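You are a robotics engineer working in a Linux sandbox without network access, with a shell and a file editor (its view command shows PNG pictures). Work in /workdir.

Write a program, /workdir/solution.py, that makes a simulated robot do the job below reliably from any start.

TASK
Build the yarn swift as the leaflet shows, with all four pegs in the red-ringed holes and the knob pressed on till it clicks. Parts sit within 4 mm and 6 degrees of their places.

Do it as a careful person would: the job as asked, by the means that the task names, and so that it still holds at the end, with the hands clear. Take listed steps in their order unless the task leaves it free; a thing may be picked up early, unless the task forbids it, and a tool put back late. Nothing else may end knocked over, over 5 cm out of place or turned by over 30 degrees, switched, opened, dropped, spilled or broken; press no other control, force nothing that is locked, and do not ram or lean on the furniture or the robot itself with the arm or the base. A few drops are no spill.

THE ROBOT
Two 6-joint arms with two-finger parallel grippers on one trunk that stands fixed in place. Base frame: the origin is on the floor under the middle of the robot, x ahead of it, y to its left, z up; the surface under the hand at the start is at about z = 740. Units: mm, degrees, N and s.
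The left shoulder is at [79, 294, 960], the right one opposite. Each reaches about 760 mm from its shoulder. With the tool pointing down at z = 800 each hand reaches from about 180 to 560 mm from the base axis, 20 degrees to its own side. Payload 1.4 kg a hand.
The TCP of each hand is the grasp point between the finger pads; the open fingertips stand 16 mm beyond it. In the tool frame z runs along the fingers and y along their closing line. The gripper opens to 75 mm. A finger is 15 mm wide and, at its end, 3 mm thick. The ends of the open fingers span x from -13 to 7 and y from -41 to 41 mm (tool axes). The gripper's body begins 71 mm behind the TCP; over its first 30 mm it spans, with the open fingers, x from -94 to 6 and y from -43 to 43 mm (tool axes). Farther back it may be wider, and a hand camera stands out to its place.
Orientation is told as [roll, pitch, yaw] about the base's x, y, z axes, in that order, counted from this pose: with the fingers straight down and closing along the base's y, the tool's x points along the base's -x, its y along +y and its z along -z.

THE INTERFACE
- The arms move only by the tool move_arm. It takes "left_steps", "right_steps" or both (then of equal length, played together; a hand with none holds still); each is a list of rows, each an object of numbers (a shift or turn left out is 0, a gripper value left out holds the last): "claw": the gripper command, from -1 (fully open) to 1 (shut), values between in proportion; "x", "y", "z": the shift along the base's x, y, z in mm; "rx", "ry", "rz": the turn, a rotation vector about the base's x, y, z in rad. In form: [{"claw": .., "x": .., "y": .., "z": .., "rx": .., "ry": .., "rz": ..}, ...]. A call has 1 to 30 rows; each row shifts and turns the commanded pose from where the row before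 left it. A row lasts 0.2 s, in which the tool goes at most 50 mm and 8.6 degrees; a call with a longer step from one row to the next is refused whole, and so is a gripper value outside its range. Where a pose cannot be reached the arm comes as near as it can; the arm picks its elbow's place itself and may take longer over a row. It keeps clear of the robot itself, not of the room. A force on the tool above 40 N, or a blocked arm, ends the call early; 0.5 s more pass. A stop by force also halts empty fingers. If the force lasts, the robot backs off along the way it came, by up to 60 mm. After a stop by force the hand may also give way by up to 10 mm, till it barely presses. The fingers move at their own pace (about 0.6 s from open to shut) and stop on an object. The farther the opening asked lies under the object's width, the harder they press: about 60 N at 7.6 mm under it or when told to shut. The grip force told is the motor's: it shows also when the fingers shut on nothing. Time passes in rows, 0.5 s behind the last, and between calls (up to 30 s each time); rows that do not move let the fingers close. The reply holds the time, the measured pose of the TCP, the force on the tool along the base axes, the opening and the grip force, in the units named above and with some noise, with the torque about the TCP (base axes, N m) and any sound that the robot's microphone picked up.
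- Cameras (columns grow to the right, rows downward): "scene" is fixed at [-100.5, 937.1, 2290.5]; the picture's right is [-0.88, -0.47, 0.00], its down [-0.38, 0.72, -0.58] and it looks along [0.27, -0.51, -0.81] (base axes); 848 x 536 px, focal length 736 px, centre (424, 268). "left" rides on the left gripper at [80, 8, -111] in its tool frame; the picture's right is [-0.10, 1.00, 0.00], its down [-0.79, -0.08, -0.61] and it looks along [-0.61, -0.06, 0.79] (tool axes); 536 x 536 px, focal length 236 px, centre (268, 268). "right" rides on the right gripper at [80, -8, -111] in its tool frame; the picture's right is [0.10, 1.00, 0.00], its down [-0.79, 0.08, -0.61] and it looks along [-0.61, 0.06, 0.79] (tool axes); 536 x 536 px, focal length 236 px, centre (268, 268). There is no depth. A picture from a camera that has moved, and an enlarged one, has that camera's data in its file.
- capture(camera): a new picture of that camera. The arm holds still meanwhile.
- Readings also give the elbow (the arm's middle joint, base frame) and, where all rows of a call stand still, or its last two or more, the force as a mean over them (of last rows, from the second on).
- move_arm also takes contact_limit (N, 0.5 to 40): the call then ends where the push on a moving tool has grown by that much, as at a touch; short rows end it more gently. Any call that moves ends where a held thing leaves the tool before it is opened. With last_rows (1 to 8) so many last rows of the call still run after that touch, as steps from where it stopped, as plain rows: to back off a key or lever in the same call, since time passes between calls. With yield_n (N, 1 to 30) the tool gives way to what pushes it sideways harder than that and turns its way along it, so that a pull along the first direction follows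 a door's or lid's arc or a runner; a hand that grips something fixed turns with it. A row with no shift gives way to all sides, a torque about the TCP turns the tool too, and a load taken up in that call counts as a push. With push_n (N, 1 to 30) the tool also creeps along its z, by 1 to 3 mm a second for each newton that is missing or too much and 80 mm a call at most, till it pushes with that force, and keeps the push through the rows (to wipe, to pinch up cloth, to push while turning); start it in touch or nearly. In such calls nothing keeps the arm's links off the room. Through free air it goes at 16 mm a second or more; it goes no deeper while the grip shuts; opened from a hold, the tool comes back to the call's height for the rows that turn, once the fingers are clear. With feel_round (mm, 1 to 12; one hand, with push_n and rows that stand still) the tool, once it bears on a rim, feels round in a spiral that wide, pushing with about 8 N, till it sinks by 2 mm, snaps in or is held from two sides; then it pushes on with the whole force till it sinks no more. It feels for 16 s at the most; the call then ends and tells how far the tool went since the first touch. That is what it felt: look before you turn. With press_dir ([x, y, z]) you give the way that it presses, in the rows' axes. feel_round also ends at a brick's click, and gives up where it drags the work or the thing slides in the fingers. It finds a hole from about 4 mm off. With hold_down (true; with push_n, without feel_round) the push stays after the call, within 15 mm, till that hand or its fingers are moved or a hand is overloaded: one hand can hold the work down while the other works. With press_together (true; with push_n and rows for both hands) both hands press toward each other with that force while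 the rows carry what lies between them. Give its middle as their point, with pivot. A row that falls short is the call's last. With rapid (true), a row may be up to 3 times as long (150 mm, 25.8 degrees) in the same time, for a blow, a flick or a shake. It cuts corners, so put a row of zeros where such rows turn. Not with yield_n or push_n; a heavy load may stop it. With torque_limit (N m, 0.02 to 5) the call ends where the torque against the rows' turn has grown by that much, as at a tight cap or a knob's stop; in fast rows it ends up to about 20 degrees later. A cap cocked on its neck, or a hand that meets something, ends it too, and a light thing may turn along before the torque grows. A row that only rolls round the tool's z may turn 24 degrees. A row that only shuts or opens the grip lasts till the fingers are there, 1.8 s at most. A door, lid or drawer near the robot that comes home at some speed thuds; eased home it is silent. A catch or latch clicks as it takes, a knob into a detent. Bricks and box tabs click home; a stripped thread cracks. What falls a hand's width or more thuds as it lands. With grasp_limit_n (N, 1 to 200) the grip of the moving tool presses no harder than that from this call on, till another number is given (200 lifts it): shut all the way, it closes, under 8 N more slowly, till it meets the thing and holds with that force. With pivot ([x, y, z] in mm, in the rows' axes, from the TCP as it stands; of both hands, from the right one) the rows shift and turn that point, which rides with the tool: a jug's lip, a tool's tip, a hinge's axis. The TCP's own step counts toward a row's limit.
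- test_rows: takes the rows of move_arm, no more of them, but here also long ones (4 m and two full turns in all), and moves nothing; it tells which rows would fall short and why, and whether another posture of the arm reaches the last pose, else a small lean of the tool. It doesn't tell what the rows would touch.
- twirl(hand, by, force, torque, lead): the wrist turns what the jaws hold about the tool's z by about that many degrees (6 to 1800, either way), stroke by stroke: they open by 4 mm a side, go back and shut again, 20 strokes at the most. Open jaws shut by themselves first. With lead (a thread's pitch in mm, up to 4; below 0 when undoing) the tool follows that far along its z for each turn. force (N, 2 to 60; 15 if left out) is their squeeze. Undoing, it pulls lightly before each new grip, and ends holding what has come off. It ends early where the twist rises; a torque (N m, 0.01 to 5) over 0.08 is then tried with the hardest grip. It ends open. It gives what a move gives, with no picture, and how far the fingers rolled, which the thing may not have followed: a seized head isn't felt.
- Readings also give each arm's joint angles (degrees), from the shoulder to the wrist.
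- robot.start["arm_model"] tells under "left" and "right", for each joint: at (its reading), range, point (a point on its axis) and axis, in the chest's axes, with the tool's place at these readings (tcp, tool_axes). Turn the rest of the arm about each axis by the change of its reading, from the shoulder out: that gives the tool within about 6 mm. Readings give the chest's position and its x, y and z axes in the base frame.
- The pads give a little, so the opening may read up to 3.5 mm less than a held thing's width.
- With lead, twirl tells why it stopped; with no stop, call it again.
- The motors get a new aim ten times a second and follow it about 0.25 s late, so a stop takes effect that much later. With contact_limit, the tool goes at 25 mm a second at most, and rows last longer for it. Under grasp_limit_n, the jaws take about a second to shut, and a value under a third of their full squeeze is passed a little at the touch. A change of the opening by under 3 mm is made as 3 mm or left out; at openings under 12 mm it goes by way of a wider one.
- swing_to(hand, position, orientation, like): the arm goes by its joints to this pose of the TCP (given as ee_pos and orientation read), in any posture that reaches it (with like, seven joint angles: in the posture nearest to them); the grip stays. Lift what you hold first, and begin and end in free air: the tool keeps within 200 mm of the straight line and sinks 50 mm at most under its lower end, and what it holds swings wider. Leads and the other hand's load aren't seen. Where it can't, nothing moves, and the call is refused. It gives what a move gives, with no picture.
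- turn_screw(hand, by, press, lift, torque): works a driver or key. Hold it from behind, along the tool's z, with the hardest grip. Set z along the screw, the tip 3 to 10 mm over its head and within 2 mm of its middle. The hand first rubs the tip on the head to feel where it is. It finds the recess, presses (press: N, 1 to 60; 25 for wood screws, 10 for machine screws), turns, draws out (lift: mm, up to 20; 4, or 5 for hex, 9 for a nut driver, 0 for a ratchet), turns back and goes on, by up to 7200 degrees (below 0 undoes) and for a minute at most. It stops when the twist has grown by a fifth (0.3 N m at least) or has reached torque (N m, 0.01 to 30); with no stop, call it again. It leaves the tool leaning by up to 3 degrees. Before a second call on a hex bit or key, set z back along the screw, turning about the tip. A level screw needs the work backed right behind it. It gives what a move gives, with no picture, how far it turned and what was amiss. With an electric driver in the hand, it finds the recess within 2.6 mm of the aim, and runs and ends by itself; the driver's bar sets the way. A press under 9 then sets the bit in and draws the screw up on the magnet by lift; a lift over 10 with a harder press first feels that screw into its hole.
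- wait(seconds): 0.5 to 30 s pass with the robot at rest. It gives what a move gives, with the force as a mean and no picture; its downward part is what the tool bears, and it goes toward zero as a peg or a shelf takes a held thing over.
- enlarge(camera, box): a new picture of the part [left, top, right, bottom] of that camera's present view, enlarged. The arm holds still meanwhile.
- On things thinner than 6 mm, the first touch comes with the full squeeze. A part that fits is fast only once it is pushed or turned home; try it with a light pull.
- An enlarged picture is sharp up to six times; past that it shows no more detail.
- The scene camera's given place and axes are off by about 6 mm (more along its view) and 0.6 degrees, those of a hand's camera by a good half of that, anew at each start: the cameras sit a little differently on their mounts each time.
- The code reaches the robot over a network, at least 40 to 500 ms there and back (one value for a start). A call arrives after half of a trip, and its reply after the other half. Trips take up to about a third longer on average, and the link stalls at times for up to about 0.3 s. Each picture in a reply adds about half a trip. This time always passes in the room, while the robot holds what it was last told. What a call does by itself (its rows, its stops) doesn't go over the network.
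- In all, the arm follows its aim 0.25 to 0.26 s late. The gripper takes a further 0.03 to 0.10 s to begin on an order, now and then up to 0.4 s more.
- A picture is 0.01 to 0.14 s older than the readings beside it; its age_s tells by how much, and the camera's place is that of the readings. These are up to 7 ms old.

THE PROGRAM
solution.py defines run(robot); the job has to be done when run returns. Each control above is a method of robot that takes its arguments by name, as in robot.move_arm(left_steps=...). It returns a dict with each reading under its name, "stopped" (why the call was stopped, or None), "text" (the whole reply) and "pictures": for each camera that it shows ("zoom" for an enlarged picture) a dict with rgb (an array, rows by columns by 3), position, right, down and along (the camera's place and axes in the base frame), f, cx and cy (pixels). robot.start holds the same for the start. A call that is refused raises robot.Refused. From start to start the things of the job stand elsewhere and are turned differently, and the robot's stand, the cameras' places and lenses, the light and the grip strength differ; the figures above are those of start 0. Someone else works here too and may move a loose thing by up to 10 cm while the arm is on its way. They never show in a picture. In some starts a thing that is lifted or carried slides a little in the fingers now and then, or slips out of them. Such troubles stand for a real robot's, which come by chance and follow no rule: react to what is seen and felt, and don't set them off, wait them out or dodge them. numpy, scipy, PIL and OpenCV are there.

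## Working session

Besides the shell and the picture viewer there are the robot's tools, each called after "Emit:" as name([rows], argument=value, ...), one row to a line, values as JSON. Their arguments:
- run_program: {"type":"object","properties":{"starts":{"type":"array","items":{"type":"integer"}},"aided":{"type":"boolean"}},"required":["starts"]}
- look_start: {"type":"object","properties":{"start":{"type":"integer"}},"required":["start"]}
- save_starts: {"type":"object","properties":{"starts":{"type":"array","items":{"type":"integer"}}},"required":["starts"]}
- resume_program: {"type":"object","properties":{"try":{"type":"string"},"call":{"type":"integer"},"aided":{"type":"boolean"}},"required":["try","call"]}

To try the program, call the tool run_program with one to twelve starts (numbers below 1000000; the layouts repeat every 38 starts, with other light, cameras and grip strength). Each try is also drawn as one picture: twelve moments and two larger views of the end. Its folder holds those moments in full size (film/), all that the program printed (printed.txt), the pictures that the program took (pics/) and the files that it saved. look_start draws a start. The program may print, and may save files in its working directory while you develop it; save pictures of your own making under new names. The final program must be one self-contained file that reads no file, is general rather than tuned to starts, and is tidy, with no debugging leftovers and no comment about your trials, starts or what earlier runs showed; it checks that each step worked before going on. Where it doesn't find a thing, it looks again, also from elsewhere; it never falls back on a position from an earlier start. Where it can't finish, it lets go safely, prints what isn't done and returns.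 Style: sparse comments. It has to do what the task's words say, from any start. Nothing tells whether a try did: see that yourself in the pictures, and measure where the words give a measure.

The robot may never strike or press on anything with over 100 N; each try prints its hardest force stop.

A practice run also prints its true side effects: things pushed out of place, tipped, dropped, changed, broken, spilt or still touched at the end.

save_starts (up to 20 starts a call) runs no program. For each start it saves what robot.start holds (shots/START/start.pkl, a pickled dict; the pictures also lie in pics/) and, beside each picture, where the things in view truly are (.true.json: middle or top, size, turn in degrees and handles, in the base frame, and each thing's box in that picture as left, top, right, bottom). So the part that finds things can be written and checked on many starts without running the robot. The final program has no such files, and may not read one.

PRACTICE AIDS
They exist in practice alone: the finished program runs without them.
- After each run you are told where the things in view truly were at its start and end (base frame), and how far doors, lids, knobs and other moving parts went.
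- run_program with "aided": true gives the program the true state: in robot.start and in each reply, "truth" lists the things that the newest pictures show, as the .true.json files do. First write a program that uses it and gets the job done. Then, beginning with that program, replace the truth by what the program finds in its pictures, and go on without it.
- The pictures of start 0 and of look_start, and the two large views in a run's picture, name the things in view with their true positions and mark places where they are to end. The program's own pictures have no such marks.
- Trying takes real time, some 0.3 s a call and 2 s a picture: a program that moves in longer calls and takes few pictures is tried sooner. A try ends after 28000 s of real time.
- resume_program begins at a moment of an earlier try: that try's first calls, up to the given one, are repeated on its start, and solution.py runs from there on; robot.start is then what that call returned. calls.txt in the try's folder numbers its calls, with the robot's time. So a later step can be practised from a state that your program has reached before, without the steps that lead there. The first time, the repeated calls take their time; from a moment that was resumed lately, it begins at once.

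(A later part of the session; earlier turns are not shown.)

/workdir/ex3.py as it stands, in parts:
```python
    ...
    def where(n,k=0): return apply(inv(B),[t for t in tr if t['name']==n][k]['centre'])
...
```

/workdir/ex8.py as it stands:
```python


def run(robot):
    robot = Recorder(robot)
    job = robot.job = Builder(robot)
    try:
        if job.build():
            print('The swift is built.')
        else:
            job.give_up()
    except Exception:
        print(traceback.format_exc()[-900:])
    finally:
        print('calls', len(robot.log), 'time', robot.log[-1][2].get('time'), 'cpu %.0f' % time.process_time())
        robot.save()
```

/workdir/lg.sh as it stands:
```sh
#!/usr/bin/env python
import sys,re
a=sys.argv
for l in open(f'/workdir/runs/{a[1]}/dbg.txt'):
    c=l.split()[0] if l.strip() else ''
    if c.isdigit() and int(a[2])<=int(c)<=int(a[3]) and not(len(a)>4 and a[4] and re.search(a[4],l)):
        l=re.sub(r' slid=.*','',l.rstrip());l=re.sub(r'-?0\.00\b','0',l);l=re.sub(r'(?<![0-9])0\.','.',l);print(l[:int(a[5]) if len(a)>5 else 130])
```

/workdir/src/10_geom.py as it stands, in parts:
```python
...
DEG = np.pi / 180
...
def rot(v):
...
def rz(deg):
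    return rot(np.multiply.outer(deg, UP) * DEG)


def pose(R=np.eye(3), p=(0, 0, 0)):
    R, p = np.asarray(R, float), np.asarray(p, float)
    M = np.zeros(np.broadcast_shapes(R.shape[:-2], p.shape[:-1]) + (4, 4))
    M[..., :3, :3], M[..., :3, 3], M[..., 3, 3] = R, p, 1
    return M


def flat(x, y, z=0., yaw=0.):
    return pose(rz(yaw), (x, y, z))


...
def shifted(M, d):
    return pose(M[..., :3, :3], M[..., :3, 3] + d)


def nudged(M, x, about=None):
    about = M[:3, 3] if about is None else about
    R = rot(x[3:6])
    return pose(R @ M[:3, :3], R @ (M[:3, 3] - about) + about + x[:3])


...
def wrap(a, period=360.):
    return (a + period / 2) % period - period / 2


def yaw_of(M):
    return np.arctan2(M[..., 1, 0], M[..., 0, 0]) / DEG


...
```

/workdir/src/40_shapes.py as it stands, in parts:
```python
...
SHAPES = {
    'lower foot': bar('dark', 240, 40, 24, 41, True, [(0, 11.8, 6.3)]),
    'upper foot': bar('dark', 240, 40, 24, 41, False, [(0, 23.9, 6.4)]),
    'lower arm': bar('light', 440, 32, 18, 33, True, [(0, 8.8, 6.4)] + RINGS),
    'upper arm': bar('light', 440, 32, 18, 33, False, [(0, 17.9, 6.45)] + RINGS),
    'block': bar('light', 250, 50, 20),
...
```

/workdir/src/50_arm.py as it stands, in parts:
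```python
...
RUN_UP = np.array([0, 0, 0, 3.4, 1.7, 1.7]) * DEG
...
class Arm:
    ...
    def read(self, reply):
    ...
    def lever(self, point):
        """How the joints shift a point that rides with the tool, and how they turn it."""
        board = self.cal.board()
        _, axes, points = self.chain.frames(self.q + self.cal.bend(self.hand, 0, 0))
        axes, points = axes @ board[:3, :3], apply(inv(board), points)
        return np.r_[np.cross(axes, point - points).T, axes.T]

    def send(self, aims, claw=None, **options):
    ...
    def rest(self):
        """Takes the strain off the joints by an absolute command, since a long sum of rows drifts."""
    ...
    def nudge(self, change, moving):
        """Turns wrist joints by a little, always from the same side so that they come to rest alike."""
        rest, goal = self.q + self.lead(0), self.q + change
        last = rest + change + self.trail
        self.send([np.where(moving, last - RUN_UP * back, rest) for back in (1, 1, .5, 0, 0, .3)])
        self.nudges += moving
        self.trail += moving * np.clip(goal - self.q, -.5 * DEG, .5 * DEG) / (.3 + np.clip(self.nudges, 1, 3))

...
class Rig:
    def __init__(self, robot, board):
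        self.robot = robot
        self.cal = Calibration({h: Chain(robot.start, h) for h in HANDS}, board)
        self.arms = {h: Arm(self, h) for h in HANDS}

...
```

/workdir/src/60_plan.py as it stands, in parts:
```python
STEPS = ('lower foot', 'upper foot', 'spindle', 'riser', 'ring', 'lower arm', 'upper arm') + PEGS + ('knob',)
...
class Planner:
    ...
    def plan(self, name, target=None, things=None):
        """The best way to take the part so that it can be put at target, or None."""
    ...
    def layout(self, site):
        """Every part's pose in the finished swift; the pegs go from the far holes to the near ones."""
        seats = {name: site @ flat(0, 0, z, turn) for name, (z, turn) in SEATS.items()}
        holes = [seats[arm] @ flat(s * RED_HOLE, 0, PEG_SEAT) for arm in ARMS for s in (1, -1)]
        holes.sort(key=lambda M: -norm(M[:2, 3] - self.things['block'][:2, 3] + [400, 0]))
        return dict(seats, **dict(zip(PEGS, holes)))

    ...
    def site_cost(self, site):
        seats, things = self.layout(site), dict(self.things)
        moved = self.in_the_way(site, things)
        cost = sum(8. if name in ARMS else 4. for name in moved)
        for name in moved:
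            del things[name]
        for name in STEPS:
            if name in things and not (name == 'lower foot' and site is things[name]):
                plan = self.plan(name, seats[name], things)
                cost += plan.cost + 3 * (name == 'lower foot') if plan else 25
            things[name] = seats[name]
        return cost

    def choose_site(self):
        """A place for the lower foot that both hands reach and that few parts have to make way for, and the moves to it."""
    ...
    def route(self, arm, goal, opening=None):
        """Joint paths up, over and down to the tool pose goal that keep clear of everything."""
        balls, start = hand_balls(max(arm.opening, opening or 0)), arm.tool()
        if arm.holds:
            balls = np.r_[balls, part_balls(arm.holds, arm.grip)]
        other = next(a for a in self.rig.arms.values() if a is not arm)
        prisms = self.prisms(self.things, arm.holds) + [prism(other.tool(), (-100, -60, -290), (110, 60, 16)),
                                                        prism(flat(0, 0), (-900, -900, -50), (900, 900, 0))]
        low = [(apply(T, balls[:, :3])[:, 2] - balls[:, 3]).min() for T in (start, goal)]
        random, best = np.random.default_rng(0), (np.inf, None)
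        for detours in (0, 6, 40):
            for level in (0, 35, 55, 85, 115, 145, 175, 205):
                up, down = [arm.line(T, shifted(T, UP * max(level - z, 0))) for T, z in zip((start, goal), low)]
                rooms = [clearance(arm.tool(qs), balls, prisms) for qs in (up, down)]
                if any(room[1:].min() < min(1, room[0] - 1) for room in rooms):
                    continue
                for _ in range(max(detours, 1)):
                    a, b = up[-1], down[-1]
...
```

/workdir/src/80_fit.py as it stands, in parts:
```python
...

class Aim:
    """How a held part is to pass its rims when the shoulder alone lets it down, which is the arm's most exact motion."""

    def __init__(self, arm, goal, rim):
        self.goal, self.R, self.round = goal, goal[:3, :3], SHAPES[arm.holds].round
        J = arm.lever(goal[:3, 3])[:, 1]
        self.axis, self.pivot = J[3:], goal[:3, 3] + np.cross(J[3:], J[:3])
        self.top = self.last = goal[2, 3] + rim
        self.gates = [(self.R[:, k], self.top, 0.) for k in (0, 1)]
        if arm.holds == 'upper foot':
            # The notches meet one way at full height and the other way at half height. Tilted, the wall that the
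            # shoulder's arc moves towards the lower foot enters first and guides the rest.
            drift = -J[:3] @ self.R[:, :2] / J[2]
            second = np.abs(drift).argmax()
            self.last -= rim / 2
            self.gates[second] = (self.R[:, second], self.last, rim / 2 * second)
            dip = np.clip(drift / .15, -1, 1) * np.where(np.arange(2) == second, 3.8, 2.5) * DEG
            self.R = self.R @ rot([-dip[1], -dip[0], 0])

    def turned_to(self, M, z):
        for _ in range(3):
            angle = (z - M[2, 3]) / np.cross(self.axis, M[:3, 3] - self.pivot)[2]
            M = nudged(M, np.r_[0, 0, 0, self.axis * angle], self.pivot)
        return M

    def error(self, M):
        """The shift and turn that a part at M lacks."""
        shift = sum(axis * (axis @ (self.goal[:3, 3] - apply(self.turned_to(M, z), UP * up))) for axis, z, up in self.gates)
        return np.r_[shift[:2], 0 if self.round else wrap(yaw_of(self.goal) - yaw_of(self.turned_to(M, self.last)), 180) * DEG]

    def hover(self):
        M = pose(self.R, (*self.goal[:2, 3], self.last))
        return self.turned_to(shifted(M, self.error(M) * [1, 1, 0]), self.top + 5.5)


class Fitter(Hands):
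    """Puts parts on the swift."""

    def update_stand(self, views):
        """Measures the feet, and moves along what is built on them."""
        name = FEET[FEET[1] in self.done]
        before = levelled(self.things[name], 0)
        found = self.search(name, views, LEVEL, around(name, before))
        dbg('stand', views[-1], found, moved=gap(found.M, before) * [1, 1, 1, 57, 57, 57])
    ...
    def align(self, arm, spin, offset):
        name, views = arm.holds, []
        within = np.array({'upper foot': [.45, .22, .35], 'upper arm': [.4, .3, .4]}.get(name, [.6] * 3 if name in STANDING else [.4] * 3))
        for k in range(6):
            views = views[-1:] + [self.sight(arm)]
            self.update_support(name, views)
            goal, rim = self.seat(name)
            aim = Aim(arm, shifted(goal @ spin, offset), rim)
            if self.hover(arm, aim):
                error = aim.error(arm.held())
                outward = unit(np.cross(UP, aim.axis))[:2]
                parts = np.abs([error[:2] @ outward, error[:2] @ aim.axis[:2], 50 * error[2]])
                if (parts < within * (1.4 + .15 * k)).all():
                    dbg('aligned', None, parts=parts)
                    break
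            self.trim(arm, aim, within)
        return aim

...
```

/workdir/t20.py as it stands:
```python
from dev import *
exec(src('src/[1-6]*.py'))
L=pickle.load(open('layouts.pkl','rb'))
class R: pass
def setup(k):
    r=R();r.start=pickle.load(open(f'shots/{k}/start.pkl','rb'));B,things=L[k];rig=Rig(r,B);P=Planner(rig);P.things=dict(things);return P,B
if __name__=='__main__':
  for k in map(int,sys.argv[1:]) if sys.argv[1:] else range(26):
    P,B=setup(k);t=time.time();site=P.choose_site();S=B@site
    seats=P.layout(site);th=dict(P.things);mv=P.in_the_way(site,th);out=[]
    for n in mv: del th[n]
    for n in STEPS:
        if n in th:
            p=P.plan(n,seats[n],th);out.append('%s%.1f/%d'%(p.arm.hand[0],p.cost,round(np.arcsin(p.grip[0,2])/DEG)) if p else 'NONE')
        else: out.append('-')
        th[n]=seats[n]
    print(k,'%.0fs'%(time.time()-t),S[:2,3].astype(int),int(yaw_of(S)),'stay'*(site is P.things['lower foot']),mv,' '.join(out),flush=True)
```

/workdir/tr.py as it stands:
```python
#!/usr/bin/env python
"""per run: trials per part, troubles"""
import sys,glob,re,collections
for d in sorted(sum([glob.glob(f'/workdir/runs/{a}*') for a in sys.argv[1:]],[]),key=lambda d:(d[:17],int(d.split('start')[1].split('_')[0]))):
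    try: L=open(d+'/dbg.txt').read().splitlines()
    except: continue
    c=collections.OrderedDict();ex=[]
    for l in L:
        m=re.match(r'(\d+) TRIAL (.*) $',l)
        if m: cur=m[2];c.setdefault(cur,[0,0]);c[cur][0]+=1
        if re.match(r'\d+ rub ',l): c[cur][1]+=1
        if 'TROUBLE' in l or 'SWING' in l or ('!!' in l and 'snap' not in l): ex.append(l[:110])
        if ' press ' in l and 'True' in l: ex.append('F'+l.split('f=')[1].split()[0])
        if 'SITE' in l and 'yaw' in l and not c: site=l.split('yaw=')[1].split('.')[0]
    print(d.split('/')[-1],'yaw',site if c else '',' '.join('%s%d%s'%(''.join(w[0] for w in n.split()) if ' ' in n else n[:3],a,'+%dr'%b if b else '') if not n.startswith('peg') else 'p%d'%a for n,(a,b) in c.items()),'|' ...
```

```bash
cd /workdir && cat > ed.py <<'EOF'
def sub(f,a,b):
    f='/workdir/src/'+f if '/' not in f and f[0].isdigit() else f
    s=open(f).read();assert s.count(a)==1,(f,a,s.count(a));open(f,'w').write(s.replace(a,b))
EOF
python - <<'EOF'
from ed import sub
s=open('/workdir/src/80_fit.py').read()
a=s.index('class Aim:');b=s.index('class Fitter')
s=s[:a]+'''class Aim:
    """How a held part is to pass its rims when the shoulder alone lets it down, which is the arm's most exact motion."""

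    def __init__(self, arm, goal, rim):
        self.goal, self.R, self.round = goal, goal[:3, :3], SHAPES[arm.holds].round
        J = arm.lever(goal[:3, 3])[:, 1]
        self.axis, self.pivot = J[3:], goal[:3, 3] + np.cross(J[3:], J[:3])
        self.top = self.last = goal[2, 3] + rim
        self.points = np.zeros((2, 3))
        if arm.holds == 'upper foot':
            # The notches meet one way at full height and the other way at half height. The foot is tilted so that
            # the walls which the shoulder's arc moves towards the lower foot enter first and guide the rest.
            drift = -J[:3] @ self.R[:, :2] / J[2]
            second = np.abs(drift).argmax()
            self.last -= rim / 2
            self.points[1 - second, second] = (19, -19)[second] * np.sign(drift[second])
            self.points[second, 2] = rim / 2 * second
            self.heights = self.top - rim / 2 * np.array([1 - second, 0])
            dip = np.clip(drift / .15, -1, 1) * np.where(np.arange(2) == second, 3.8, 2.5) * DEG
            self.R = rz(.4 * np.clip(drift / .06, -1, 1).prod()) @ self.R @ rot([-dip[1], -dip[0], 0])
        else:
            self.heights = [self.top] * 2

    def turned_to(self, M, z):
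        for _ in range(3):
            angle = (z - M[2, 3]) / np.cross(self.axis, M[:3, 3] - self.pivot)[2]
            M = nudged(M, np.r_[0, 0, 0, self.axis * angle], self.pivot)
        return M

    def error(self, M):
        """The shift and turn that a part at M lacks."""
        shift = 0
        for axis, point, z in zip(self.goal[:3, :2].T, self.points, self.heights):
            at_rim = self.turned_to(M @ flat(*point), z)[:3, 3]
            shift = shift + axis * (axis @ (self.goal[:3, 3] - at_rim))
        return np.r_[shift[:2], 0 if self.round else wrap(yaw_of(self.R) - yaw_of(self.turned_to(M, self.last)), 180) * DEG]

    def hover(self):
        M = pose(self.R, (*self.goal[:2, 3], self.last))
        return self.turned_to(shifted(M, self.error(M) * [1, 1, 0]), self.top + 5.5)


'''+s[b:]
open('/workdir/src/80_fit.py','w').write(s)
sub('80_fit.py',"'upper foot': [.45, .22, .35]","'upper foot': [.45, .22, .2]")
sub('50_arm.py','''        self.send([np.where(moving, last - RUN_UP * back, rest) for back in (1, 1, .5, 0, 0, .3)])''','''        run_up = RUN_UP * self.rig.random.uniform(.85, 1.3, 6)
        self.send([np.where(moving, last - run_up * back, rest) for back in (1, 1, .5, 0, 0, .3)])''')
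sub('50_arm.py','''        self.robot = robot
''','''        self.robot, self.random = robot, np.random.default_rng(0)
''')
sub('60_plan.py','''        random, best = np.random.default_rng(0), (np.inf, None)''','''        random, best = self.rig.random, (np.inf, None)''')
sub('60_plan.py',"if plan else 25","if plan else 60")
EOF
grep -n "def yaw_of" -A2 src/10_geom.py; python t21.py 4; ./build.sh ex8.py
```

```text
87:def yaw_of(M):
88-    return np.arctan2(M[..., 1, 0], M[..., 0, 0]) / DEG
89-
4 11s [415 -20] 89 lower foot> l3 | l4 r0 l5 l5 l1 r1 NOPLAN peg 1 r1 r0 r0 l2 sw l 109
2013 solution.py
```

```bash
cd /workdir && cat > t47.py <<'EOF'
from t20 import *
P,B=setup(4)
o=P.site_cost
def sc(site):
    c=o(site);print((B@site)[:2,3].astype(int),int(yaw_of(site)),'%.1f'%c);return c
P.site_cost=sc
site,moves=P.choose_site()
seats=P.layout(site);th=dict(P.things)
for n in STEPS:
    p=P.plan(n,seats[n],th);print(n,(B@seats[n])[:2,3],p and (p.arm.hand,round(p.cost,1)));th[n]=seats[n]
EOF
python t47.py
```

```text
[415 -20] 89 85.5
[415 -20] 0 91.9
[430 -20] 14 93.6
[430 -20] 104 87.4
[445 -40] 89 87.1
[445 -40] 0 96.1
[460 -20] 119 88.8
[460 -20] 29 89.9
[460  20] 119 144.7
[460  20] 29 145.8
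[460   0] 14 95.3
[460   0] 104 90.3
[460 -40] 14 97.7
[460 -40] 104 89.9
lower foot [415. -20.] ('left', np.float64(3.0))
upper foot [415. -20.] ('left', np.float64(3.9))
spindle [415. -20.] ('right', np.float64(0.3))
riser [415. -20.] ('left', np.float64(4.9))
ring [415. -20.] ('left', np.float64(5.0))
lower arm [415. -20.] ('left', np.float64(1.3))
upper arm [415. -20.] ('right', np.float64(1.2))
peg 1 [524.6  89.6] None
peg 2 [ 524.6 -129.6] ('right', np.float64(1.0))
peg 3 [305.4  89.6] ('right', np.float64(0.3))
peg 4 [ 305.4 -129.6] ('right', np.float64(0.0))
knob [415. -20.] ('left', np.float64(1.8))
```

Emit:
run_program(starts=[9,1,2,5,6,16,22,23])

```text
start 9: the program ran to its end; ended at 769 s after 491 calls; force stops 0; side effects: none; picture: runs/016_start9/film.png
truly, at the start (base frame, mm): lower swift foot middle [508.0, 175.0, 758.0], turned -165.0 degrees; upper swift foot middle [595.0, 414.0, 758.0], turned -33.0 degrees; swift spindle middle [498.0, -221.0, 795.0], turned -90.0 degrees; swift riser middle [482.0, 540.0, 761.0], turned -17.0 degrees; bearing ring middle [421.0, 85.0, 750.0], turned 135.0 degrees; lower swift arm middle [347.0, 327.0, 755.0], turned -90.0 degrees; upper swift arm middle [610.0, -110.0, 755.0], turned -85.0 degrees; swift peg middle [498.0, -121.0, 805.0], turned -90.0 degrees; swift peg middle [498.0, -171.0, 805.0], turned -90.0 degrees; swift peg middle [498.0, -271.0, 805.0], turned -90.0 degrees; swift peg middle [498.0, -321.0, 805.0], turned -90.0 degrees; swift knob middle [455.0, 287.0, 757.0], turned -40.0 degrees; blue project board middle [478.0, 89.0, 743.0], turned -90.0 degrees; peg block middle [498.0, -221.0, 756.0], turned -90.0 degrees
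truly, at the end (base frame, mm): lower swift foot middle [388.0, -36.0, 758.0], turned -150.0 degrees; upper swift foot middle [388.0, -36.0, 758.0], turned -60.0 degrees; swift riser middle [388.0, -35.0, 785.0], turned -52.0 degrees; lower swift arm middle [387.0, -34.0, 817.0], turned 75.0 degrees; upper swift arm middle [387.0, -34.0, 817.0], turned -16.0 degrees; swift peg middle [347.0, -184.0, 865.0], turned 0.0 degrees; swift peg middle [239.0, 8.0, 864.0], turned -90.0 degrees; swift peg middle [536.0, -77.0, 865.0], turned -60.0 degrees; swift peg middle [428.0, 115.0, 865.0], turned -60.0 degrees; swift knob middle [388.0, -35.0, 840.0], turned -85.0 degrees; peg block middle [496.0, -222.0, 756.0], turned -89.0 degrees
The swift is built.
calls 492 time 769.0 cpu 74

start 1: the program ran to its end; ended at 841 s after 478 calls; force stops 0; side effects: none; picture: runs/016_start1/film.png
truly, at the start (base frame, mm): lower swift foot middle [533.0, 19.0, 758.0], turned -112.0 degrees; upper swift foot middle [382.0, 385.0, 758.0], turned -86.0 degrees; swift spindle middle [451.0, -280.0, 795.0], turned -90.0 degrees; swift riser middle [379.0, 173.0, 761.0], turned -113.0 degrees; bearing ring middle [248.0, 249.0, 750.0], turned 99.0 degrees; lower swift arm middle [301.0, 268.0, 755.0], turned -90.0 degrees; upper swift arm middle [287.0, -297.0, 755.0], turned 80.0 degrees; swift peg middle [451.0, -180.0, 805.0], turned -90.0 degrees; swift peg middle [451.0, -230.0, 805.0], turned -90.0 degrees; swift peg middle [451.0, -330.0, 805.0], turned -90.0 degrees; swift peg middle [451.0, -380.0, 805.0], turned -90.0 degrees; swift knob middle [487.0, 188.0, 757.0], turned 97.0 degrees; peg block middle [451.0, -280.0, 756.0], turned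 -90.0 degrees; blue project board middle [431.0, 30.0, 743.0], turned -90.0 degrees
truly, at the end (base frame, mm): lower swift foot middle [393.0, -10.0, 758.0], turned -91.0 degrees; upper swift foot middle [393.0, -10.0, 758.0], turned -1.0 degrees; swift riser middle [393.0, -10.0, 785.0], turned -147.0 degrees; lower swift arm middle [393.0, -11.0, 817.0], turned -47.0 degrees; upper swift arm middle [393.0, -11.0, 817.0], turned 43.0 degrees; swift peg middle [280.0, -118.0, 865.0], turned -16.0 degrees; swift peg middle [288.0, 103.0, 865.0], turned -46.0 degrees; swift peg middle [499.0, -125.0, 865.0], turned -32.0 degrees; swift peg middle [506.0, 96.0, 865.0], turned -46.0 degrees; swift knob middle [393.0, -10.0, 840.0], turned 21.0 degrees; peg block middle [450.0, -280.0, 756.0], turned -90.0 degrees
The swift is built.
calls 479 time 840.5 cpu 72

start 2: the program ran to its end; ended at 1012 s after 541 calls; force stops 0; side effects: none; picture: runs/016_start2/film.png
truly, at the start (base frame, mm): lower swift foot middle [430.0, -147.0, 758.0], turned -167.0 degrees; upper swift foot middle [491.0, 58.0, 758.0], turned 89.0 degrees; swift spindle middle [398.0, -351.0, 795.0], turned -90.0 degrees; swift riser middle [477.0, 259.0, 761.0], turned 90.0 degrees; bearing ring middle [481.0, 402.0, 750.0], turned -178.0 degrees; lower swift arm middle [249.0, 197.0, 755.0], turned -90.0 degrees; upper swift arm middle [249.0, -279.0, 755.0], turned -90.0 degrees; swift peg middle [399.0, -251.0, 805.0], turned -90.0 degrees; swift peg middle [399.0, -301.0, 805.0], turned -90.0 degrees; swift peg middle [398.0, -401.0, 805.0], turned -90.0 degrees; swift peg middle [398.0, -451.0, 805.0], turned -90.0 degrees; swift knob middle [341.0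, -65.0, 757.0], turned -141.0 degrees; peg block middle [398.0, -351.0, 756.0], turned -90.0 degrees; blue project board middle [379.0, -41.0, 743.0], turned -90.0 degrees
truly, at the end (base frame, mm): lower swift foot middle [397.0, -36.0, 758.0], turned -75.0 degrees; upper swift foot middle [397.0, -35.0, 758.0], turned 15.0 degrees; swift riser middle [397.0, -35.0, 785.0], turned 115.0 degrees; lower swift arm middle [396.0, -34.0, 817.0], turned -28.0 degrees; upper swift arm middle [396.0, -34.0, 817.0], turned -119.0 degrees; swift peg middle [322.0, -170.0, 865.0], turned -73.0 degrees; swift peg middle [260.0, 39.0, 865.0], turned -15.0 degrees; swift peg middle [533.0, -108.0, 865.0], turned 1.0 degrees; swift peg middle [471.0, 102.0, 865.0], turned -14.0 degrees; swift knob middle [397.0, -35.0, 840.0], turned -110.0 degrees; peg block middle [397.0, -350.0, 756.0], turned -90.0 degrees
Trouble: the upper foot is not where it was
Trouble: the right arm stopped short: stopped in row 4 (right hand): the held thing left the tool; the commanded pose is now the measured one
The swift is built.
calls 542 time 1012.0 cpu 105

start 5: the program ran to its end; ended at 762 s after 469 calls; force stops 0; side effects: none; picture: runs/016_start5/film.png
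truly, at the start (base frame, mm): lower swift foot middle [471.0, -70.0, 758.0], turned -90.0 degrees; upper swift foot middle [551.0, 364.0, 758.0], turned 86.0 degrees; swift spindle middle [451.0, -380.0, 795.0], turned -90.0 degrees; swift riser middle [542.0, 1.0, 761.0], turned -174.0 degrees; bearing ring middle [527.0, 202.0, 750.0], turned -36.0 degrees; lower swift arm middle [301.0, 168.0, 755.0], turned -90.0 degrees; upper swift arm middle [358.0, -215.0, 755.0], turned 87.0 degrees; swift peg middle [451.0, -280.0, 805.0], turned -90.0 degrees; swift peg middle [451.0, -330.0, 805.0], turned -90.0 degrees; swift peg middle [451.0, -430.0, 805.0], turned -90.0 degrees; swift peg middle [451.0, -480.0, 805.0], turned -90.0 degrees; swift knob middle [358.0, 304.0, 757.0], turned 76.0 degrees; peg block middle [451.0, -380.0, 756.0], turned -90.0 degrees; blue project board middle [431.0, -70.0, 743.0], turned -90.0 degrees
truly, at the end (base frame, mm): lower swift foot middle [408.0, -70.0, 758.0], turned -75.0 degrees; upper swift foot middle [408.0, -70.0, 758.0], turned 15.0 degrees; swift riser middle [408.0, -69.0, 785.0], turned -160.0 degrees; lower swift arm middle [408.0, -69.0, 817.0], turned -32.0 degrees; upper swift arm middle [409.0, -69.0, 817.0], turned 58.0 degrees; swift peg middle [326.0, -201.0, 865.0], turned -77.0 degrees; swift peg middle [277.0, 14.0, 865.0], turned -17.0 degrees; swift peg middle [540.0, -151.0, 865.0], turned -2.0 degrees; swift peg middle [490.0, 63.0, 865.0], turned -33.0 degrees; swift knob middle [408.0, -69.0, 840.0], turned 17.0 degrees; peg block middle [451.0, -380.0, 756.0], turned -90.0 degrees
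The swift is built.
calls 470 time 762.1 cpu 69

start 6: the program ran to its end; ended at 901 s after 510 calls; force stops 0; side effects: none; picture: runs/016_start6/film.png
truly, at the start (base frame, mm): lower swift foot middle [537.0, 183.0, 758.0], turned 110.0 degrees; upper swift foot middle [362.0, 549.0, 758.0], turned 89.0 degrees; swift spindle middle [455.0, -164.0, 795.0], turned -90.0 degrees; swift riser middle [547.0, 507.0, 761.0], turned 79.0 degrees; bearing ring middle [501.0, 383.0, 750.0], turned 46.0 degrees; lower swift arm middle [300.0, 383.0, 755.0], turned -90.0 degrees; upper swift arm middle [317.0, -192.0, 755.0], turned -102.0 degrees; swift peg middle [454.0, -64.0, 805.0], turned -90.0 degrees; swift peg middle [454.0, -114.0, 805.0], turned -90.0 degrees; swift peg middle [455.0, -214.0, 805.0], turned -90.0 degrees; swift peg middle [456.0, -264.0, 805.0], turned -90.0 degrees; swift knob middle [358.0, 103.0, 757.0], turned 17.0 degrees; blue project board middle [432.0, 146.0, 743.0], turned -90.0 degrees; peg block middle [455.0, -164.0, 756.0], turned -90.0 degrees; swift leaflet middle [759.0, 134.0, 873.0], turned -83.0 degrees
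truly, at the end (base frame, mm): lower swift foot middle [423.0, 100.0, 758.0], turned 91.0 degrees; upper swift foot middle [422.0, 101.0, 758.0], turned 1.0 degrees; swift spindle middle [423.0, 101.0, 795.0], turned -43.0 degrees; swift riser middle [423.0, 100.0, 785.0], turned -26.0 degrees; bearing ring middle [423.0, 100.0, 804.0], turned -29.0 degrees; lower swift arm middle [423.0, 101.0, 817.0], turned 136.0 degrees; upper swift arm middle [423.0, 101.0, 817.0], turned -134.0 degrees; swift peg middle [454.0, -64.0, 805.0], turned -90.0 degrees; swift peg middle [454.0, -114.0, 805.0], turned -90.0 degrees; swift peg middle [455.0, -214.0, 805.0], turned -90.0 degrees; swift peg middle [456.0, -264.0, 805.0], turned -90.0 degrees; swift knob middle [439.0, 425.0, 757.0], turned 62.0 degrees
Trouble: no hand can take the peg 1
Trouble: no hand can take the peg 1
Trouble: no hand can take the peg 1
Trouble: no hand can take the peg 1
Trouble: no hand can take the peg 1
Trouble: no hand can take the peg 1
Trouble: no hand can take the peg 1
Trouble: no hand can take the peg 1
Trouble: no hand can take the peg 1
Trouble: no hand can take the peg 1
Trouble: no hand can take the peg 1
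Trouble: no hand can take the peg 1
Not done: peg 1, peg 2, peg 3, peg 4, knob
calls 511 time 900.9 cpu 94

start 16: the program ran to its end; ended at 881 s after 590 calls; force stops 0; side effects: none; picture: runs/016_start16/film.png
truly, at the start (base frame, mm): lower swift foot middle [518.0, 175.0, 758.0], turned -173.0 degrees; upper swift foot middle [624.0, 400.0, 758.0], turned -92.0 degrees; swift spindle middle [500.0, -215.0, 795.0], turned -90.0 degrees; swift riser middle [473.0, 268.0, 761.0], turned 166.0 degrees; bearing ring middle [409.0, 247.0, 750.0], turned 92.0 degrees; lower swift arm middle [352.0, 334.0, 755.0], turned -90.0 degrees; upper swift arm middle [371.0, -125.0, 755.0], turned 90.0 degrees; swift peg middle [500.0, -115.0, 805.0], turned -90.0 degrees; swift peg middle [500.0, -165.0, 805.0], turned -90.0 degrees; swift peg middle [499.0, -265.0, 805.0], turned -90.0 degrees; swift peg middle [499.0, -315.0, 805.0], turned -90.0 degrees; swift knob middle [464.0, 88.0, 757.0], turned 156.0 degrees; blue project board middle [481.0, 95.0, 743.0], turned -90.0 degrees; peg block middle [500.0, -215.0, 756.0], turned -90.0 degrees
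truly, at the end (base frame, mm): lower swift foot middle [374.0, -23.0, 758.0], turned 75.0 degrees; upper swift foot middle [374.0, -23.0, 758.0], turned -15.0 degrees; swift spindle middle [375.0, -25.0, 795.0], turned -48.0 degrees; swift riser middle [375.0, -24.0, 785.0], turned 78.0 degrees; bearing ring middle [375.0, -25.0, 804.0], turned 79.0 degrees; lower swift arm middle [375.0, -25.0, 817.0], turned 118.0 degrees; upper swift arm middle [375.0, -25.0, 817.0], turned 28.0 degrees; swift peg middle [238.0, -98.0, 865.0], turned -92.0 degrees; swift peg middle [446.0, -162.0, 865.0], turned -92.0 degrees; swift peg middle [303.0, 113.0, 865.0], turned -32.0 degrees; swift peg middle [512.0, 48.0, 865.0], turned -62.0 degrees; swift knob middle [376.0, -26.0, 840.0], turned 142.0 degrees; peg block middle [500.0, -215.0, 756.0], turned -90.0 degrees
The swift is built.
calls 591 time 881.2 cpu 101

start 22: the program ran to its end; ended at 625 s after 350 calls; force stops 0; side effects: sw foot on the floor; picture: runs/016_start22/film.png
truly, at the start (base frame, mm): lower swift foot middle [528.0, -120.0, 758.0], turned -174.0 degrees; upper swift foot middle [603.0, 178.0, 758.0], turned -84.0 degrees; swift spindle middle [504.0, -324.0, 795.0], turned -90.0 degrees; swift riser middle [596.0, 369.0, 761.0], turned -4.0 degrees; bearing ring middle [469.0, 34.0, 750.0], turned -162.0 degrees; lower swift arm middle [355.0, 224.0, 755.0], turned -90.0 degrees; upper swift arm middle [354.0, -252.0, 755.0], turned -90.0 degrees; swift peg middle [504.0, -224.0, 805.0], turned -90.0 degrees; swift peg middle [504.0, -274.0, 805.0], turned -90.0 degrees; swift peg middle [504.0, -374.0, 805.0], turned -90.0 degrees; swift peg middle [504.0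, -424.0, 805.0], turned -90.0 degrees; swift knob middle [517.0, 450.0, 757.0], turned 90.0 degrees; blue project board middle [484.0, -14.0, 743.0], turned -90.0 degrees; peg block middle [504.0, -324.0, 756.0], turned -90.0 degrees
truly, at the end (base frame, mm): lower swift foot middle [413.0, -31.0, 758.0], turned -90.0 degrees; upper swift foot middle [-10.0, 666.0, 12.0], turned -144.0 degrees; swift spindle middle [504.0, -324.0, 795.0], turned -90.0 degrees; swift riser middle [596.0, 369.0, 761.0], turned -4.0 degrees; bearing ring middle [469.0, 34.0, 750.0], turned -162.0 degrees; lower swift arm middle [355.0, 224.0, 755.0], turned -90.0 degrees; upper swift arm middle [332.0, -355.0, 755.0], turned 120.0 degrees; swift peg middle [504.0, -224.0, 805.0], turned -90.0 degrees; swift peg middle [504.0, -274.0, 805.0], turned -90.0 degrees; swift peg middle [504.0, -374.0, 805.0], turned -90.0 degrees; swift peg middle [504.0, -424.0, 805.0], turned -90.0 degrees; swift knob middle [517.0, 450.0, 757.0], turned 90.0 degrees; peg block middle [504.0, -324.0, 756.0], turned -90.0 degrees
Trouble: the upper foot does not go in
Trouble: no room for the swift
Trouble: the upper foot is not where it was
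Trouble: no clear way for the left arm
Trouble: no clear way for the left arm
Trouble: no clear way for the left arm
Trouble: no clear way for the left arm
Trouble: no clear way for the left arm
Trouble: no clear way for the left arm
Trouble: no clear way for the left arm
Trouble: no clear way for the left arm
Trouble: no clear way for the left arm
Trouble: no clear way for the left arm
Not done: upper foot, spindle, riser, ring, lower arm, upper arm, peg 1, peg 2, peg 3, peg 4, knob
calls 351 time 625.0 cpu 273

start 23: the program ran to its end; ended at 1341 s after 763 calls; force stops 0; side effects: none; picture: runs/016_start23/film.png
truly, at the start (base frame, mm): lower swift foot middle [424.0, -111.0, 758.0], turned 18.0 degrees; upper swift foot middle [317.0, 409.0, 758.0], turned -94.0 degrees; swift spindle middle [401.0, -330.0, 795.0], turned -90.0 degrees; swift riser middle [387.0, 275.0, 761.0], turned -171.0 degrees; bearing ring middle [478.0, 266.0, 750.0], turned 151.0 degrees; lower swift arm middle [205.0, 301.0, 755.0], turned -93.0 degrees; upper swift arm middle [231.0, -167.0, 755.0], turned 90.0 degrees; swift peg middle [401.0, -230.0, 805.0], turned -90.0 degrees; swift peg middle [401.0, -280.0, 805.0], turned -90.0 degrees; swift peg middle [401.0, -380.0, 805.0], turned -90.0 degrees; swift peg middle [401.0, -430.0, 805.0], turned -90.0 degrees; swift knob middle [274.0, 185.0, 757.0], turned 150.0 degrees; peg block middle [401.0, -330.0, 756.0], turned -90.0 degrees; blue project board middle [381.0, -20.0, 743.0], turned -90.0 degrees
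truly, at the end (base frame, mm): lower swift foot middle [385.0, -41.0, 758.0], turned 13.0 degrees; upper swift foot middle [385.0, -41.0, 758.0], turned -77.0 degrees; swift riser middle [385.0, -41.0, 785.0], turned 140.0 degrees; lower swift arm middle [385.0, -40.0, 817.0], turned 56.0 degrees; upper swift arm middle [385.0, -40.0, 817.0], turned -33.0 degrees; swift peg middle [300.0, -170.0, 865.0], turned -79.0 degrees; swift peg middle [255.0, 45.0, 865.0], turned -64.0 degrees; swift peg middle [515.0, -124.0, 865.0], turned 12.0 degrees; swift peg middle [471.0, 89.0, 865.0], turned -19.0 degrees; swift knob middle [385.0, -41.0, 840.0], turned 162.0 degrees; peg block middle [401.0, -330.0, 756.0], turned -90.0 degrees
Trouble: the upper foot does not go in
The swift is built.
calls 764 time 1340.5 cpu 99
```

```bash
cd /workdir; python tr.py 016 | cut -c1-420; ./lg.sh 016_start22 45 400 'survey|rest|twin|hover|trim|over|still|stand|held' 140 | head -90
```

```text
016_start1 yaw 90 uf3 spi1 ris1 rin1 la1+2r ua1+2r p2 p1 p1 p1 kno1 | F14
016_start2 yaw 105 uf2 spi2 ris1 rin1+1r la1 ua1+4r p1 p1 p1 p1 kno1 | 63 TROUBLE e=the upper foot is not where it was | 99 !! text=right joints allow a turn about the tool's z of: [170.0, -60.0] | stopped in row 4 (right hand): th | 99 TROUBLE e=the right arm stopped short: stopped in row 4 (right hand): the held thing left the tool; the com | F18
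016_start5 yaw 105 uf1 spi3 ris1 rin1 la1 ua1+6r p1 p1 p1 p1 kno1 | F14
016_start6 yaw 90 uf1 spi1 ris1 rin1 la1+1r ua1+1r | 261 TROUBLE e=no hand can take the peg 1 | 286 TROUBLE e=no hand can take the peg 1 | 308 TROUBLE e=no hand can take the peg 1 | 330 TROUBLE e=no hand can take the peg 1 | 352 TROUBLE e=no hand can take the peg 1 | 374 TROUBLE e=no hand can take the peg 1
016_start9 yaw 30 uf1 spi1 ris1 rin1 la2+6r ua2+2r p1 p1 p1 p1 kno1 | F14
016_start16 yaw 75 uf8 spi1 ris1 rin1 la1+2r ua1+2r p1 p1 p1 p1 kno1 | F14
016_start22 yaw 90 uf8 | 257 TROUBLE e=the upper foot does not go in | 272 TROUBLE e=no room for the swift | 286 !! text=left joints allow a turn about the tool's z of: [70.0, -170.0] | heard: thud, thud, thud | 310 TROUBLE e=the upper foot is not where it was | 314 TROUBLE e=no clear way for the left arm | 318 TROUBLE e=no clear way for the left arm
016_start23 yaw 15 uf11 spi1 ris1 rin1 la1 ua1+1r p2 p1 p1 p1 kno1 | 294 TROUBLE e=the upper foot does not go in | F18
45 gripped v45 sup .81/285 moved=[-1.00 -.03 .01 .06 .10 .29] grip=[31.28 .08 18.59]
52 lowered miss=[-.82 -.09 -.34 -.03 .09 -.31]
56 loose upper arm v56 sup .82/469 moved=[-.66 -.38 0 0 0 .08]
56 take lower foot hand=right cost=2.02 roll=0
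60 loose lower foot v60 sup .79/256 moved=[-.01 .20 -.01 0 -.02 .01]
63 loose lower foot v63 sup .80/522 moved=[-.04 0 -.01 0 -.03 0]
63 at grip miss=[-.82 .04 -1.70 -.13 -.27 .01]
64 shut opening=39.60
65 gripped v65 sup .78/232 moved=[.06 .02 .01 -.04 -.16 .01] grip=[-48.19 -.02 20.92]
71 lowered miss=[1.06 -.94 .03 .15 -.05 -.41]
75 loose lower foot v75 sup .80/259 moved=[-.17 .08 .01 .01 0 .12]
75 take upper foot hand=left cost=8.92 roll=-9
80 loose upper foot v80 sup .84/419 moved=[-.11 -.02 -.11 .02 0 0]
83 loose upper foot v83 sup .83/818 moved=[.01 -.03 -.12 -.03 -.01 .02]
83 at grip miss=[-1.65 1.04 -1.57 -.24 .05 .04]
84 shut opening=39.60
85 gripped v85 sup .82/311 moved=[1.42 -.52 3.33 1.00 -9.09 -.15] grip=[47.02 -.08 -7.29]
88 TRIAL upper foot
108 aligned parts=[.06 .18 .07]
110 DEPTH upper foot rim=24.00 miss=[2.28 .03 19.02 -2.72 2.92 -.20] own=[-2.28 -.05]
112 DEPTH upper foot rim=24.00 miss=[2.29 -.01 12.97 -2.08 2.30 .23] own=[-2.29 -.02]
113 TRIAL upper foot
122 aligned parts=[.20 .11 .01]
124 DEPTH upper foot rim=24.00 miss=[2.07 .13 19.00 -2.83 2.77 -.12] own=[-2.07 -.15]
126 DEPTH upper foot rim=24.00 miss=[.81 .25 13.76 -2.49 3.16 .53] own=[-.80 -.27]
127 TRIAL upper foot
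136 aligned parts=[.41 .07 .15]
138 DEPTH upper foot rim=24.00 miss=[2.54 -.19 22.02 -2.84 2.62 -.52] own=[-2.54 .16]
139 TRIAL upper foot
160 aligned parts=[.22 .39 .02]
162 DEPTH upper foot rim=24.00 miss=[2.43 -.23 19.24 -2.48 2.64 -.34] own=[-2.43 .19]
164 DEPTH upper foot rim=24.00 miss=[1.67 .32 13.43 -1.87 2.31 .13] own=[-1.66 -.36]
165 TRIAL upper foot
176 aligned parts=[.59 .20 .03]
178 DEPTH upper foot rim=24.00 miss=[1.73 .03 20.65 -2.93 2.65 -.16] own=[-1.73 -.07]
180 DEPTH upper foot rim=24.00 miss=[.87 .42 13.53 -2.15 2.17 .33] own=[-.86 -.45]
181 TRIAL upper foot
205 aligned parts=[.17 .01 .04]
207 DEPTH upper foot rim=24.00 miss=[2.46 -.29 19.61 -2.79 2.53 -.32] own=[-2.47 .24]
209 DEPTH upper foot rim=24.00 miss=[1.22 .11 13.72 -2.32 2.62 .34] own=[-1.22 -.15]
210 TRIAL upper foot
228 aligned parts=[.06 .14 .06]
230 DEPTH upper foot rim=24.00 miss=[2.53 -.10 20.34 -2.54 2.53 -.22] own=[-2.53 .05]
232 DEPTH upper foot rim=24.00 miss=[1.07 -.15 13.72 -2.00 2.57 .56] own=[-1.07 .12]
233 TRIAL upper foot
252 aligned parts=[.05 .06 0]
254 DEPTH upper foot rim=24.00 miss=[1.77 -.05 17.84 -2.42 2.83 -.21] own=[-1.77 .01]
256 DEPTH upper foot rim=24.00 miss=[.48 .11 13.64 -2.01 3.38 .14] own=[-.48 -.13]
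257 TROUBLE e=the upper foot does not go in
272 STOCK missing=[] done=0
272 TROUBLE e=no room for the swift
285 STOCK missing=[] done=0
285 SITE at=[-74.60 -16.36] yaw=90 moves=['lower foot']
285 take lower foot hand=left cost=.90 roll=0
286 !! text=left joints allow a turn about the tool's z of: [70.0, -170.0] | heard: thud, thud, thud
288 loose lower foot v288 sup .82/416 moved=[.11 .24 .02 .03 -.01 -.01]
291 loose lower foot v291 sup .81/979 moved=[.07 .07 .05 .05 -.03 .03]
291 at grip miss=[-3.07 2.08 -3.60 -.40 -.51 .17]
294 loose lower foot v294 sup .80/1133 moved=[.02 .03 .07 .06 -.02 .02]
294 at grip miss=[1.36 -1.46 -.06 .20 .18 .06]
295 shut opening=39.60
296 gripped v296 sup .79/487 moved=[1.54 -.07 .02 .04 -.24 .61] grip=[37.07 -.40 15.34]
302 lowered miss=[2.19 .69 .07 -.08 -.07 .06]
306 loose lower foot v306 sup .81/463 moved=[.79 -.36 .04 .03 .01 .12]
306 take upper foot hand=left cost=8.52 roll=0
310 loose upper foot v310 sup .22/543 moved=[4.30 -6.10 -1.41 3.11 -2.26 4.42]
310 TROUBLE e=the upper foot is not where it was
314 TROUBLE e=no clear way for the left arm
318 TROUBLE e=no clear way for the left arm
322 TROUBLE e=no clear way for the left arm
326 TROUBLE e=no clear way for the left arm
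330 TROUBLE e=no clear way for the left arm
334 TROUBLE e=no clear way for the left arm
338 TROUBLE e=no clear way for the left arm
342 TROUBLE e=no clear way for the left arm
346 TROUBLE e=no clear way for the left arm
```

View /workdir/runs/016_start22/film.png

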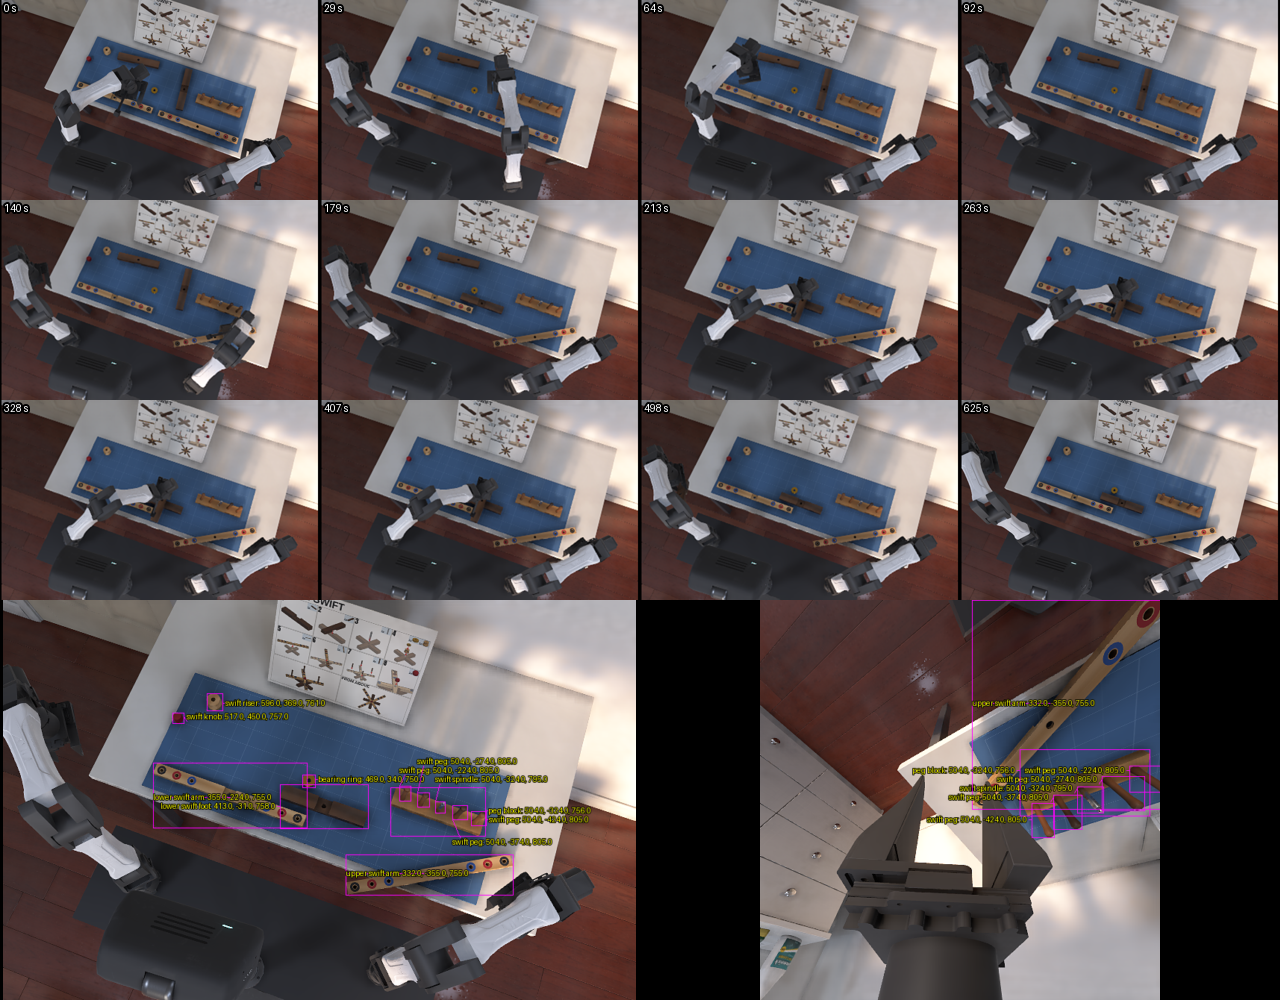

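```bash
cd /workdir && ./lg.sh 016_start2 56 150 'survey|rest|twin|hover|trim|over|still|stand|candidate|at grip' 170 | head -50; for r in 16 23 1; do echo == $r; awk '/TRIAL upper foot/{p=1} /built upper foot/{p=0} p' runs/016_start$r/dbg.txt | grep -E 'DEPTH' | sed 's/DEPTH upper foot//; s/rim=24.00//' | cut -c1-90; done
```

```text
58 loose lower foot v58 sup .83/350 moved=[-.01 -.71 -.03 0 -.02 -.02]
58 take upper foot hand=left cost=3.49 roll=0
63 loose upper foot v63 sup .47/223 moved=[.09 11.80 .03 .02 -.01 -.06]
63 TROUBLE e=the upper foot is not where it was
88 STOCK missing=[] done=0
88 SITE at=[16.48 9.44] yaw=105.00 moves=[]
88 take upper foot hand=right cost=3.33 roll=0
91 loose upper foot v91 sup .85/427 moved=[.02 -.02 -.01 -.01 0 -.06]
95 loose upper foot v95 sup .85/870 moved=[.05 -.01 -.03 -.01 -.02 .02]
96 shut opening=39.60
97 gripped v97 sup .84/373 moved=[.52 -.01 -.02 0 -.30 -.15] grip=[47.30 -.13 1.56]
99 !! text=right joints allow a turn about the tool's z of: [170.0, -60.0] | stopped in row 4 (right hand): the held thing left the tool; the commanded pose is now the me
99 TROUBLE e=the right arm stopped short: stopped in row 4 (right hand): the held thing left the tool; the commanded pose is now the measured one
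124 STOCK missing=[] done=0
124 SITE at=[16.48 9.42] yaw=105.00 moves=[]
124 take upper foot hand=right cost=3.32 roll=0
127 loose upper foot v127 sup .85/423 moved=[0 -.11 -.01 -.02 0 -.06]
131 loose upper foot v131 sup .84/867 moved=[.07 0 -.02 -.01 -.02 .03]
132 shut opening=39.60
133 gripped v133 sup .84/371 moved=[1.01 -.06 0 0 -.29 -.36] grip=[47.60 .04 1.74]
136 TRIAL upper foot
138 held upper foot v138 sup .84/371 moved=[.16 .06 .02 .03 .02 -.05] n=1
140 held upper foot v140 sup .85/372 moved=[-.02 .01 .01 0 0 -.01] n=1
148 held upper foot v148 sup .85/372 moved=[.01 -.01 .02 0 -.02 0] n=1
150 held upper foot v150 sup .85/371 moved=[-.01 0 -.01 -.01 0 .01] n=1
150 aligned parts=[.62 .27 0]
== 16
94   miss=[3.10 -0.85 19.31 -2.53 3.50 -0.41] own=[-3.22 0.03]
96   miss=[1.21 -0.15 18.35 -1.05 8.14 0.35] own=[-1.21 -0.17]
109   miss=[4.27 -1.35 22.69 -2.62 2.79 -0.51] own=[-4.48 0.20]
116   miss=[3.43 -0.78 21.12 -2.60 3.28 -0.56] own=[-3.51 -0.14]
118   miss=[1.03 -0.09 13.88 -2.10 4.21 -0.29] own=[-1.01 -0.18]
127   miss=[1.78 -0.10 15.58 -1.78 3.78 0.20] own=[-1.75 -0.36]
129   miss=[1.34 -0.08 14.09 -1.64 4.12 0.34] own=[-1.31 -0.27]
166   miss=[0.76 -0.18 16.86 -2.30 3.33 -0.18] own=[-0.78 -0.02]
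168   miss=[-0.20 0.04 13.73 -1.93 3.86 0.13] own=[0.20 0.01]
180   miss=[2.46 -0.68 17.39 -1.95 3.47 -0.16] own=[-2.55 0.02]
182   miss=[1.20 -0.38 13.51 -1.52 4.08 0.19] own=[-1.26 0.06]
189   miss=[3.28 -0.79 22.29 -2.13 3.33 -0.43] own=[-3.37 -0.08]
196   miss=[3.68 -1.78 21.57 -2.28 3.39 -0.46] own=[-4.02 0.77]
198   miss=[-0.87 -0.17 7.35 -1.50 3.64 -0.12] own=[0.79 0.40]
200   miss=[-0.75 0.59 0.67 -0.66 0.19 0.02] own=[0.88 -0.37]
== 23
90   miss=[2.22 -5.23 22.16 3.57 -2.14 0.44] own=[-5.63 -0.78]
130   miss=[2.86 -6.47 22.41 3.11 -2.67 0.35] own=[-7.00 -1.06]
172   miss=[5.28 -7.61 26.52 3.02 -3.39 0.41] own=[-8.73 -3.09]
220   miss=[3.56 -7.48 23.23 1.60 -3.04 0.27] own=[-8.15 -1.46]
232   miss=[0.27 -4.14 24.08 3.20 -1.81 0.53] own=[-4.06 0.83]
248   miss=[1.35 -3.80 18.66 3.57 -2.02 0.57] own=[-4.02 -0.30]
250   miss=[-0.18 -1.34 11.69 4.31 -1.43 0.17] own=[-1.24 0.54]
276   miss=[-0.25 -2.71 24.23 3.36 -2.13 0.24] own=[-2.55 0.95]
291   miss=[1.24 -4.54 20.87 3.20 -2.10 0.26] own=[-4.71 -0.00]
293   miss=[-0.18 -1.92 11.50 4.33 -1.27 0.11] own=[-1.80 0.68]
362   miss=[-0.05 -4.35 24.47 2.86 -2.55 0.49] own=[-4.25 0.95]
371   miss=[0.76 -4.43 23.80 3.17 -2.62 0.35] own=[-4.49 0.18]
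404   miss=[0.70 -3.12 20.65 3.47 -2.36 0.42] own=[-3.20 -0.01]
406   miss=[-0.23 0.60 9.16 4.37 -1.66 0.11] own=[0.64 0.09]
408   miss=[0.61 0.18 0.35 0.18 -0.34 -0.06] own=[0.04 -0.63]
== 1
68   miss=[3.38 -0.30 21.71 -3.22 3.13 -0.45] own=[-3.39 0.29]
70   miss=[1.44 -0.27 14.07 -2.74 3.83 0.01] own=[-1.45 0.26]
85   miss=[2.69 -0.12 20.08 -3.10 3.09 -0.33] own=[-2.69 0.11]
87   miss=[0.73 -0.13 14.10 -2.70 3.73 0.13] own=[-0.73 0.13]
106   miss=[1.90 -0.08 20.06 -2.64 3.33 -0.52] own=[-1.90 0.07]
108   miss=[-0.38 2.33 9.87 -2.04 4.24 -0.13] own=[0.41 -2.33]
110   miss=[-0.06 0.54 0.14 0.43 0.03 -0.01] own=[0.06 -0.54]
```

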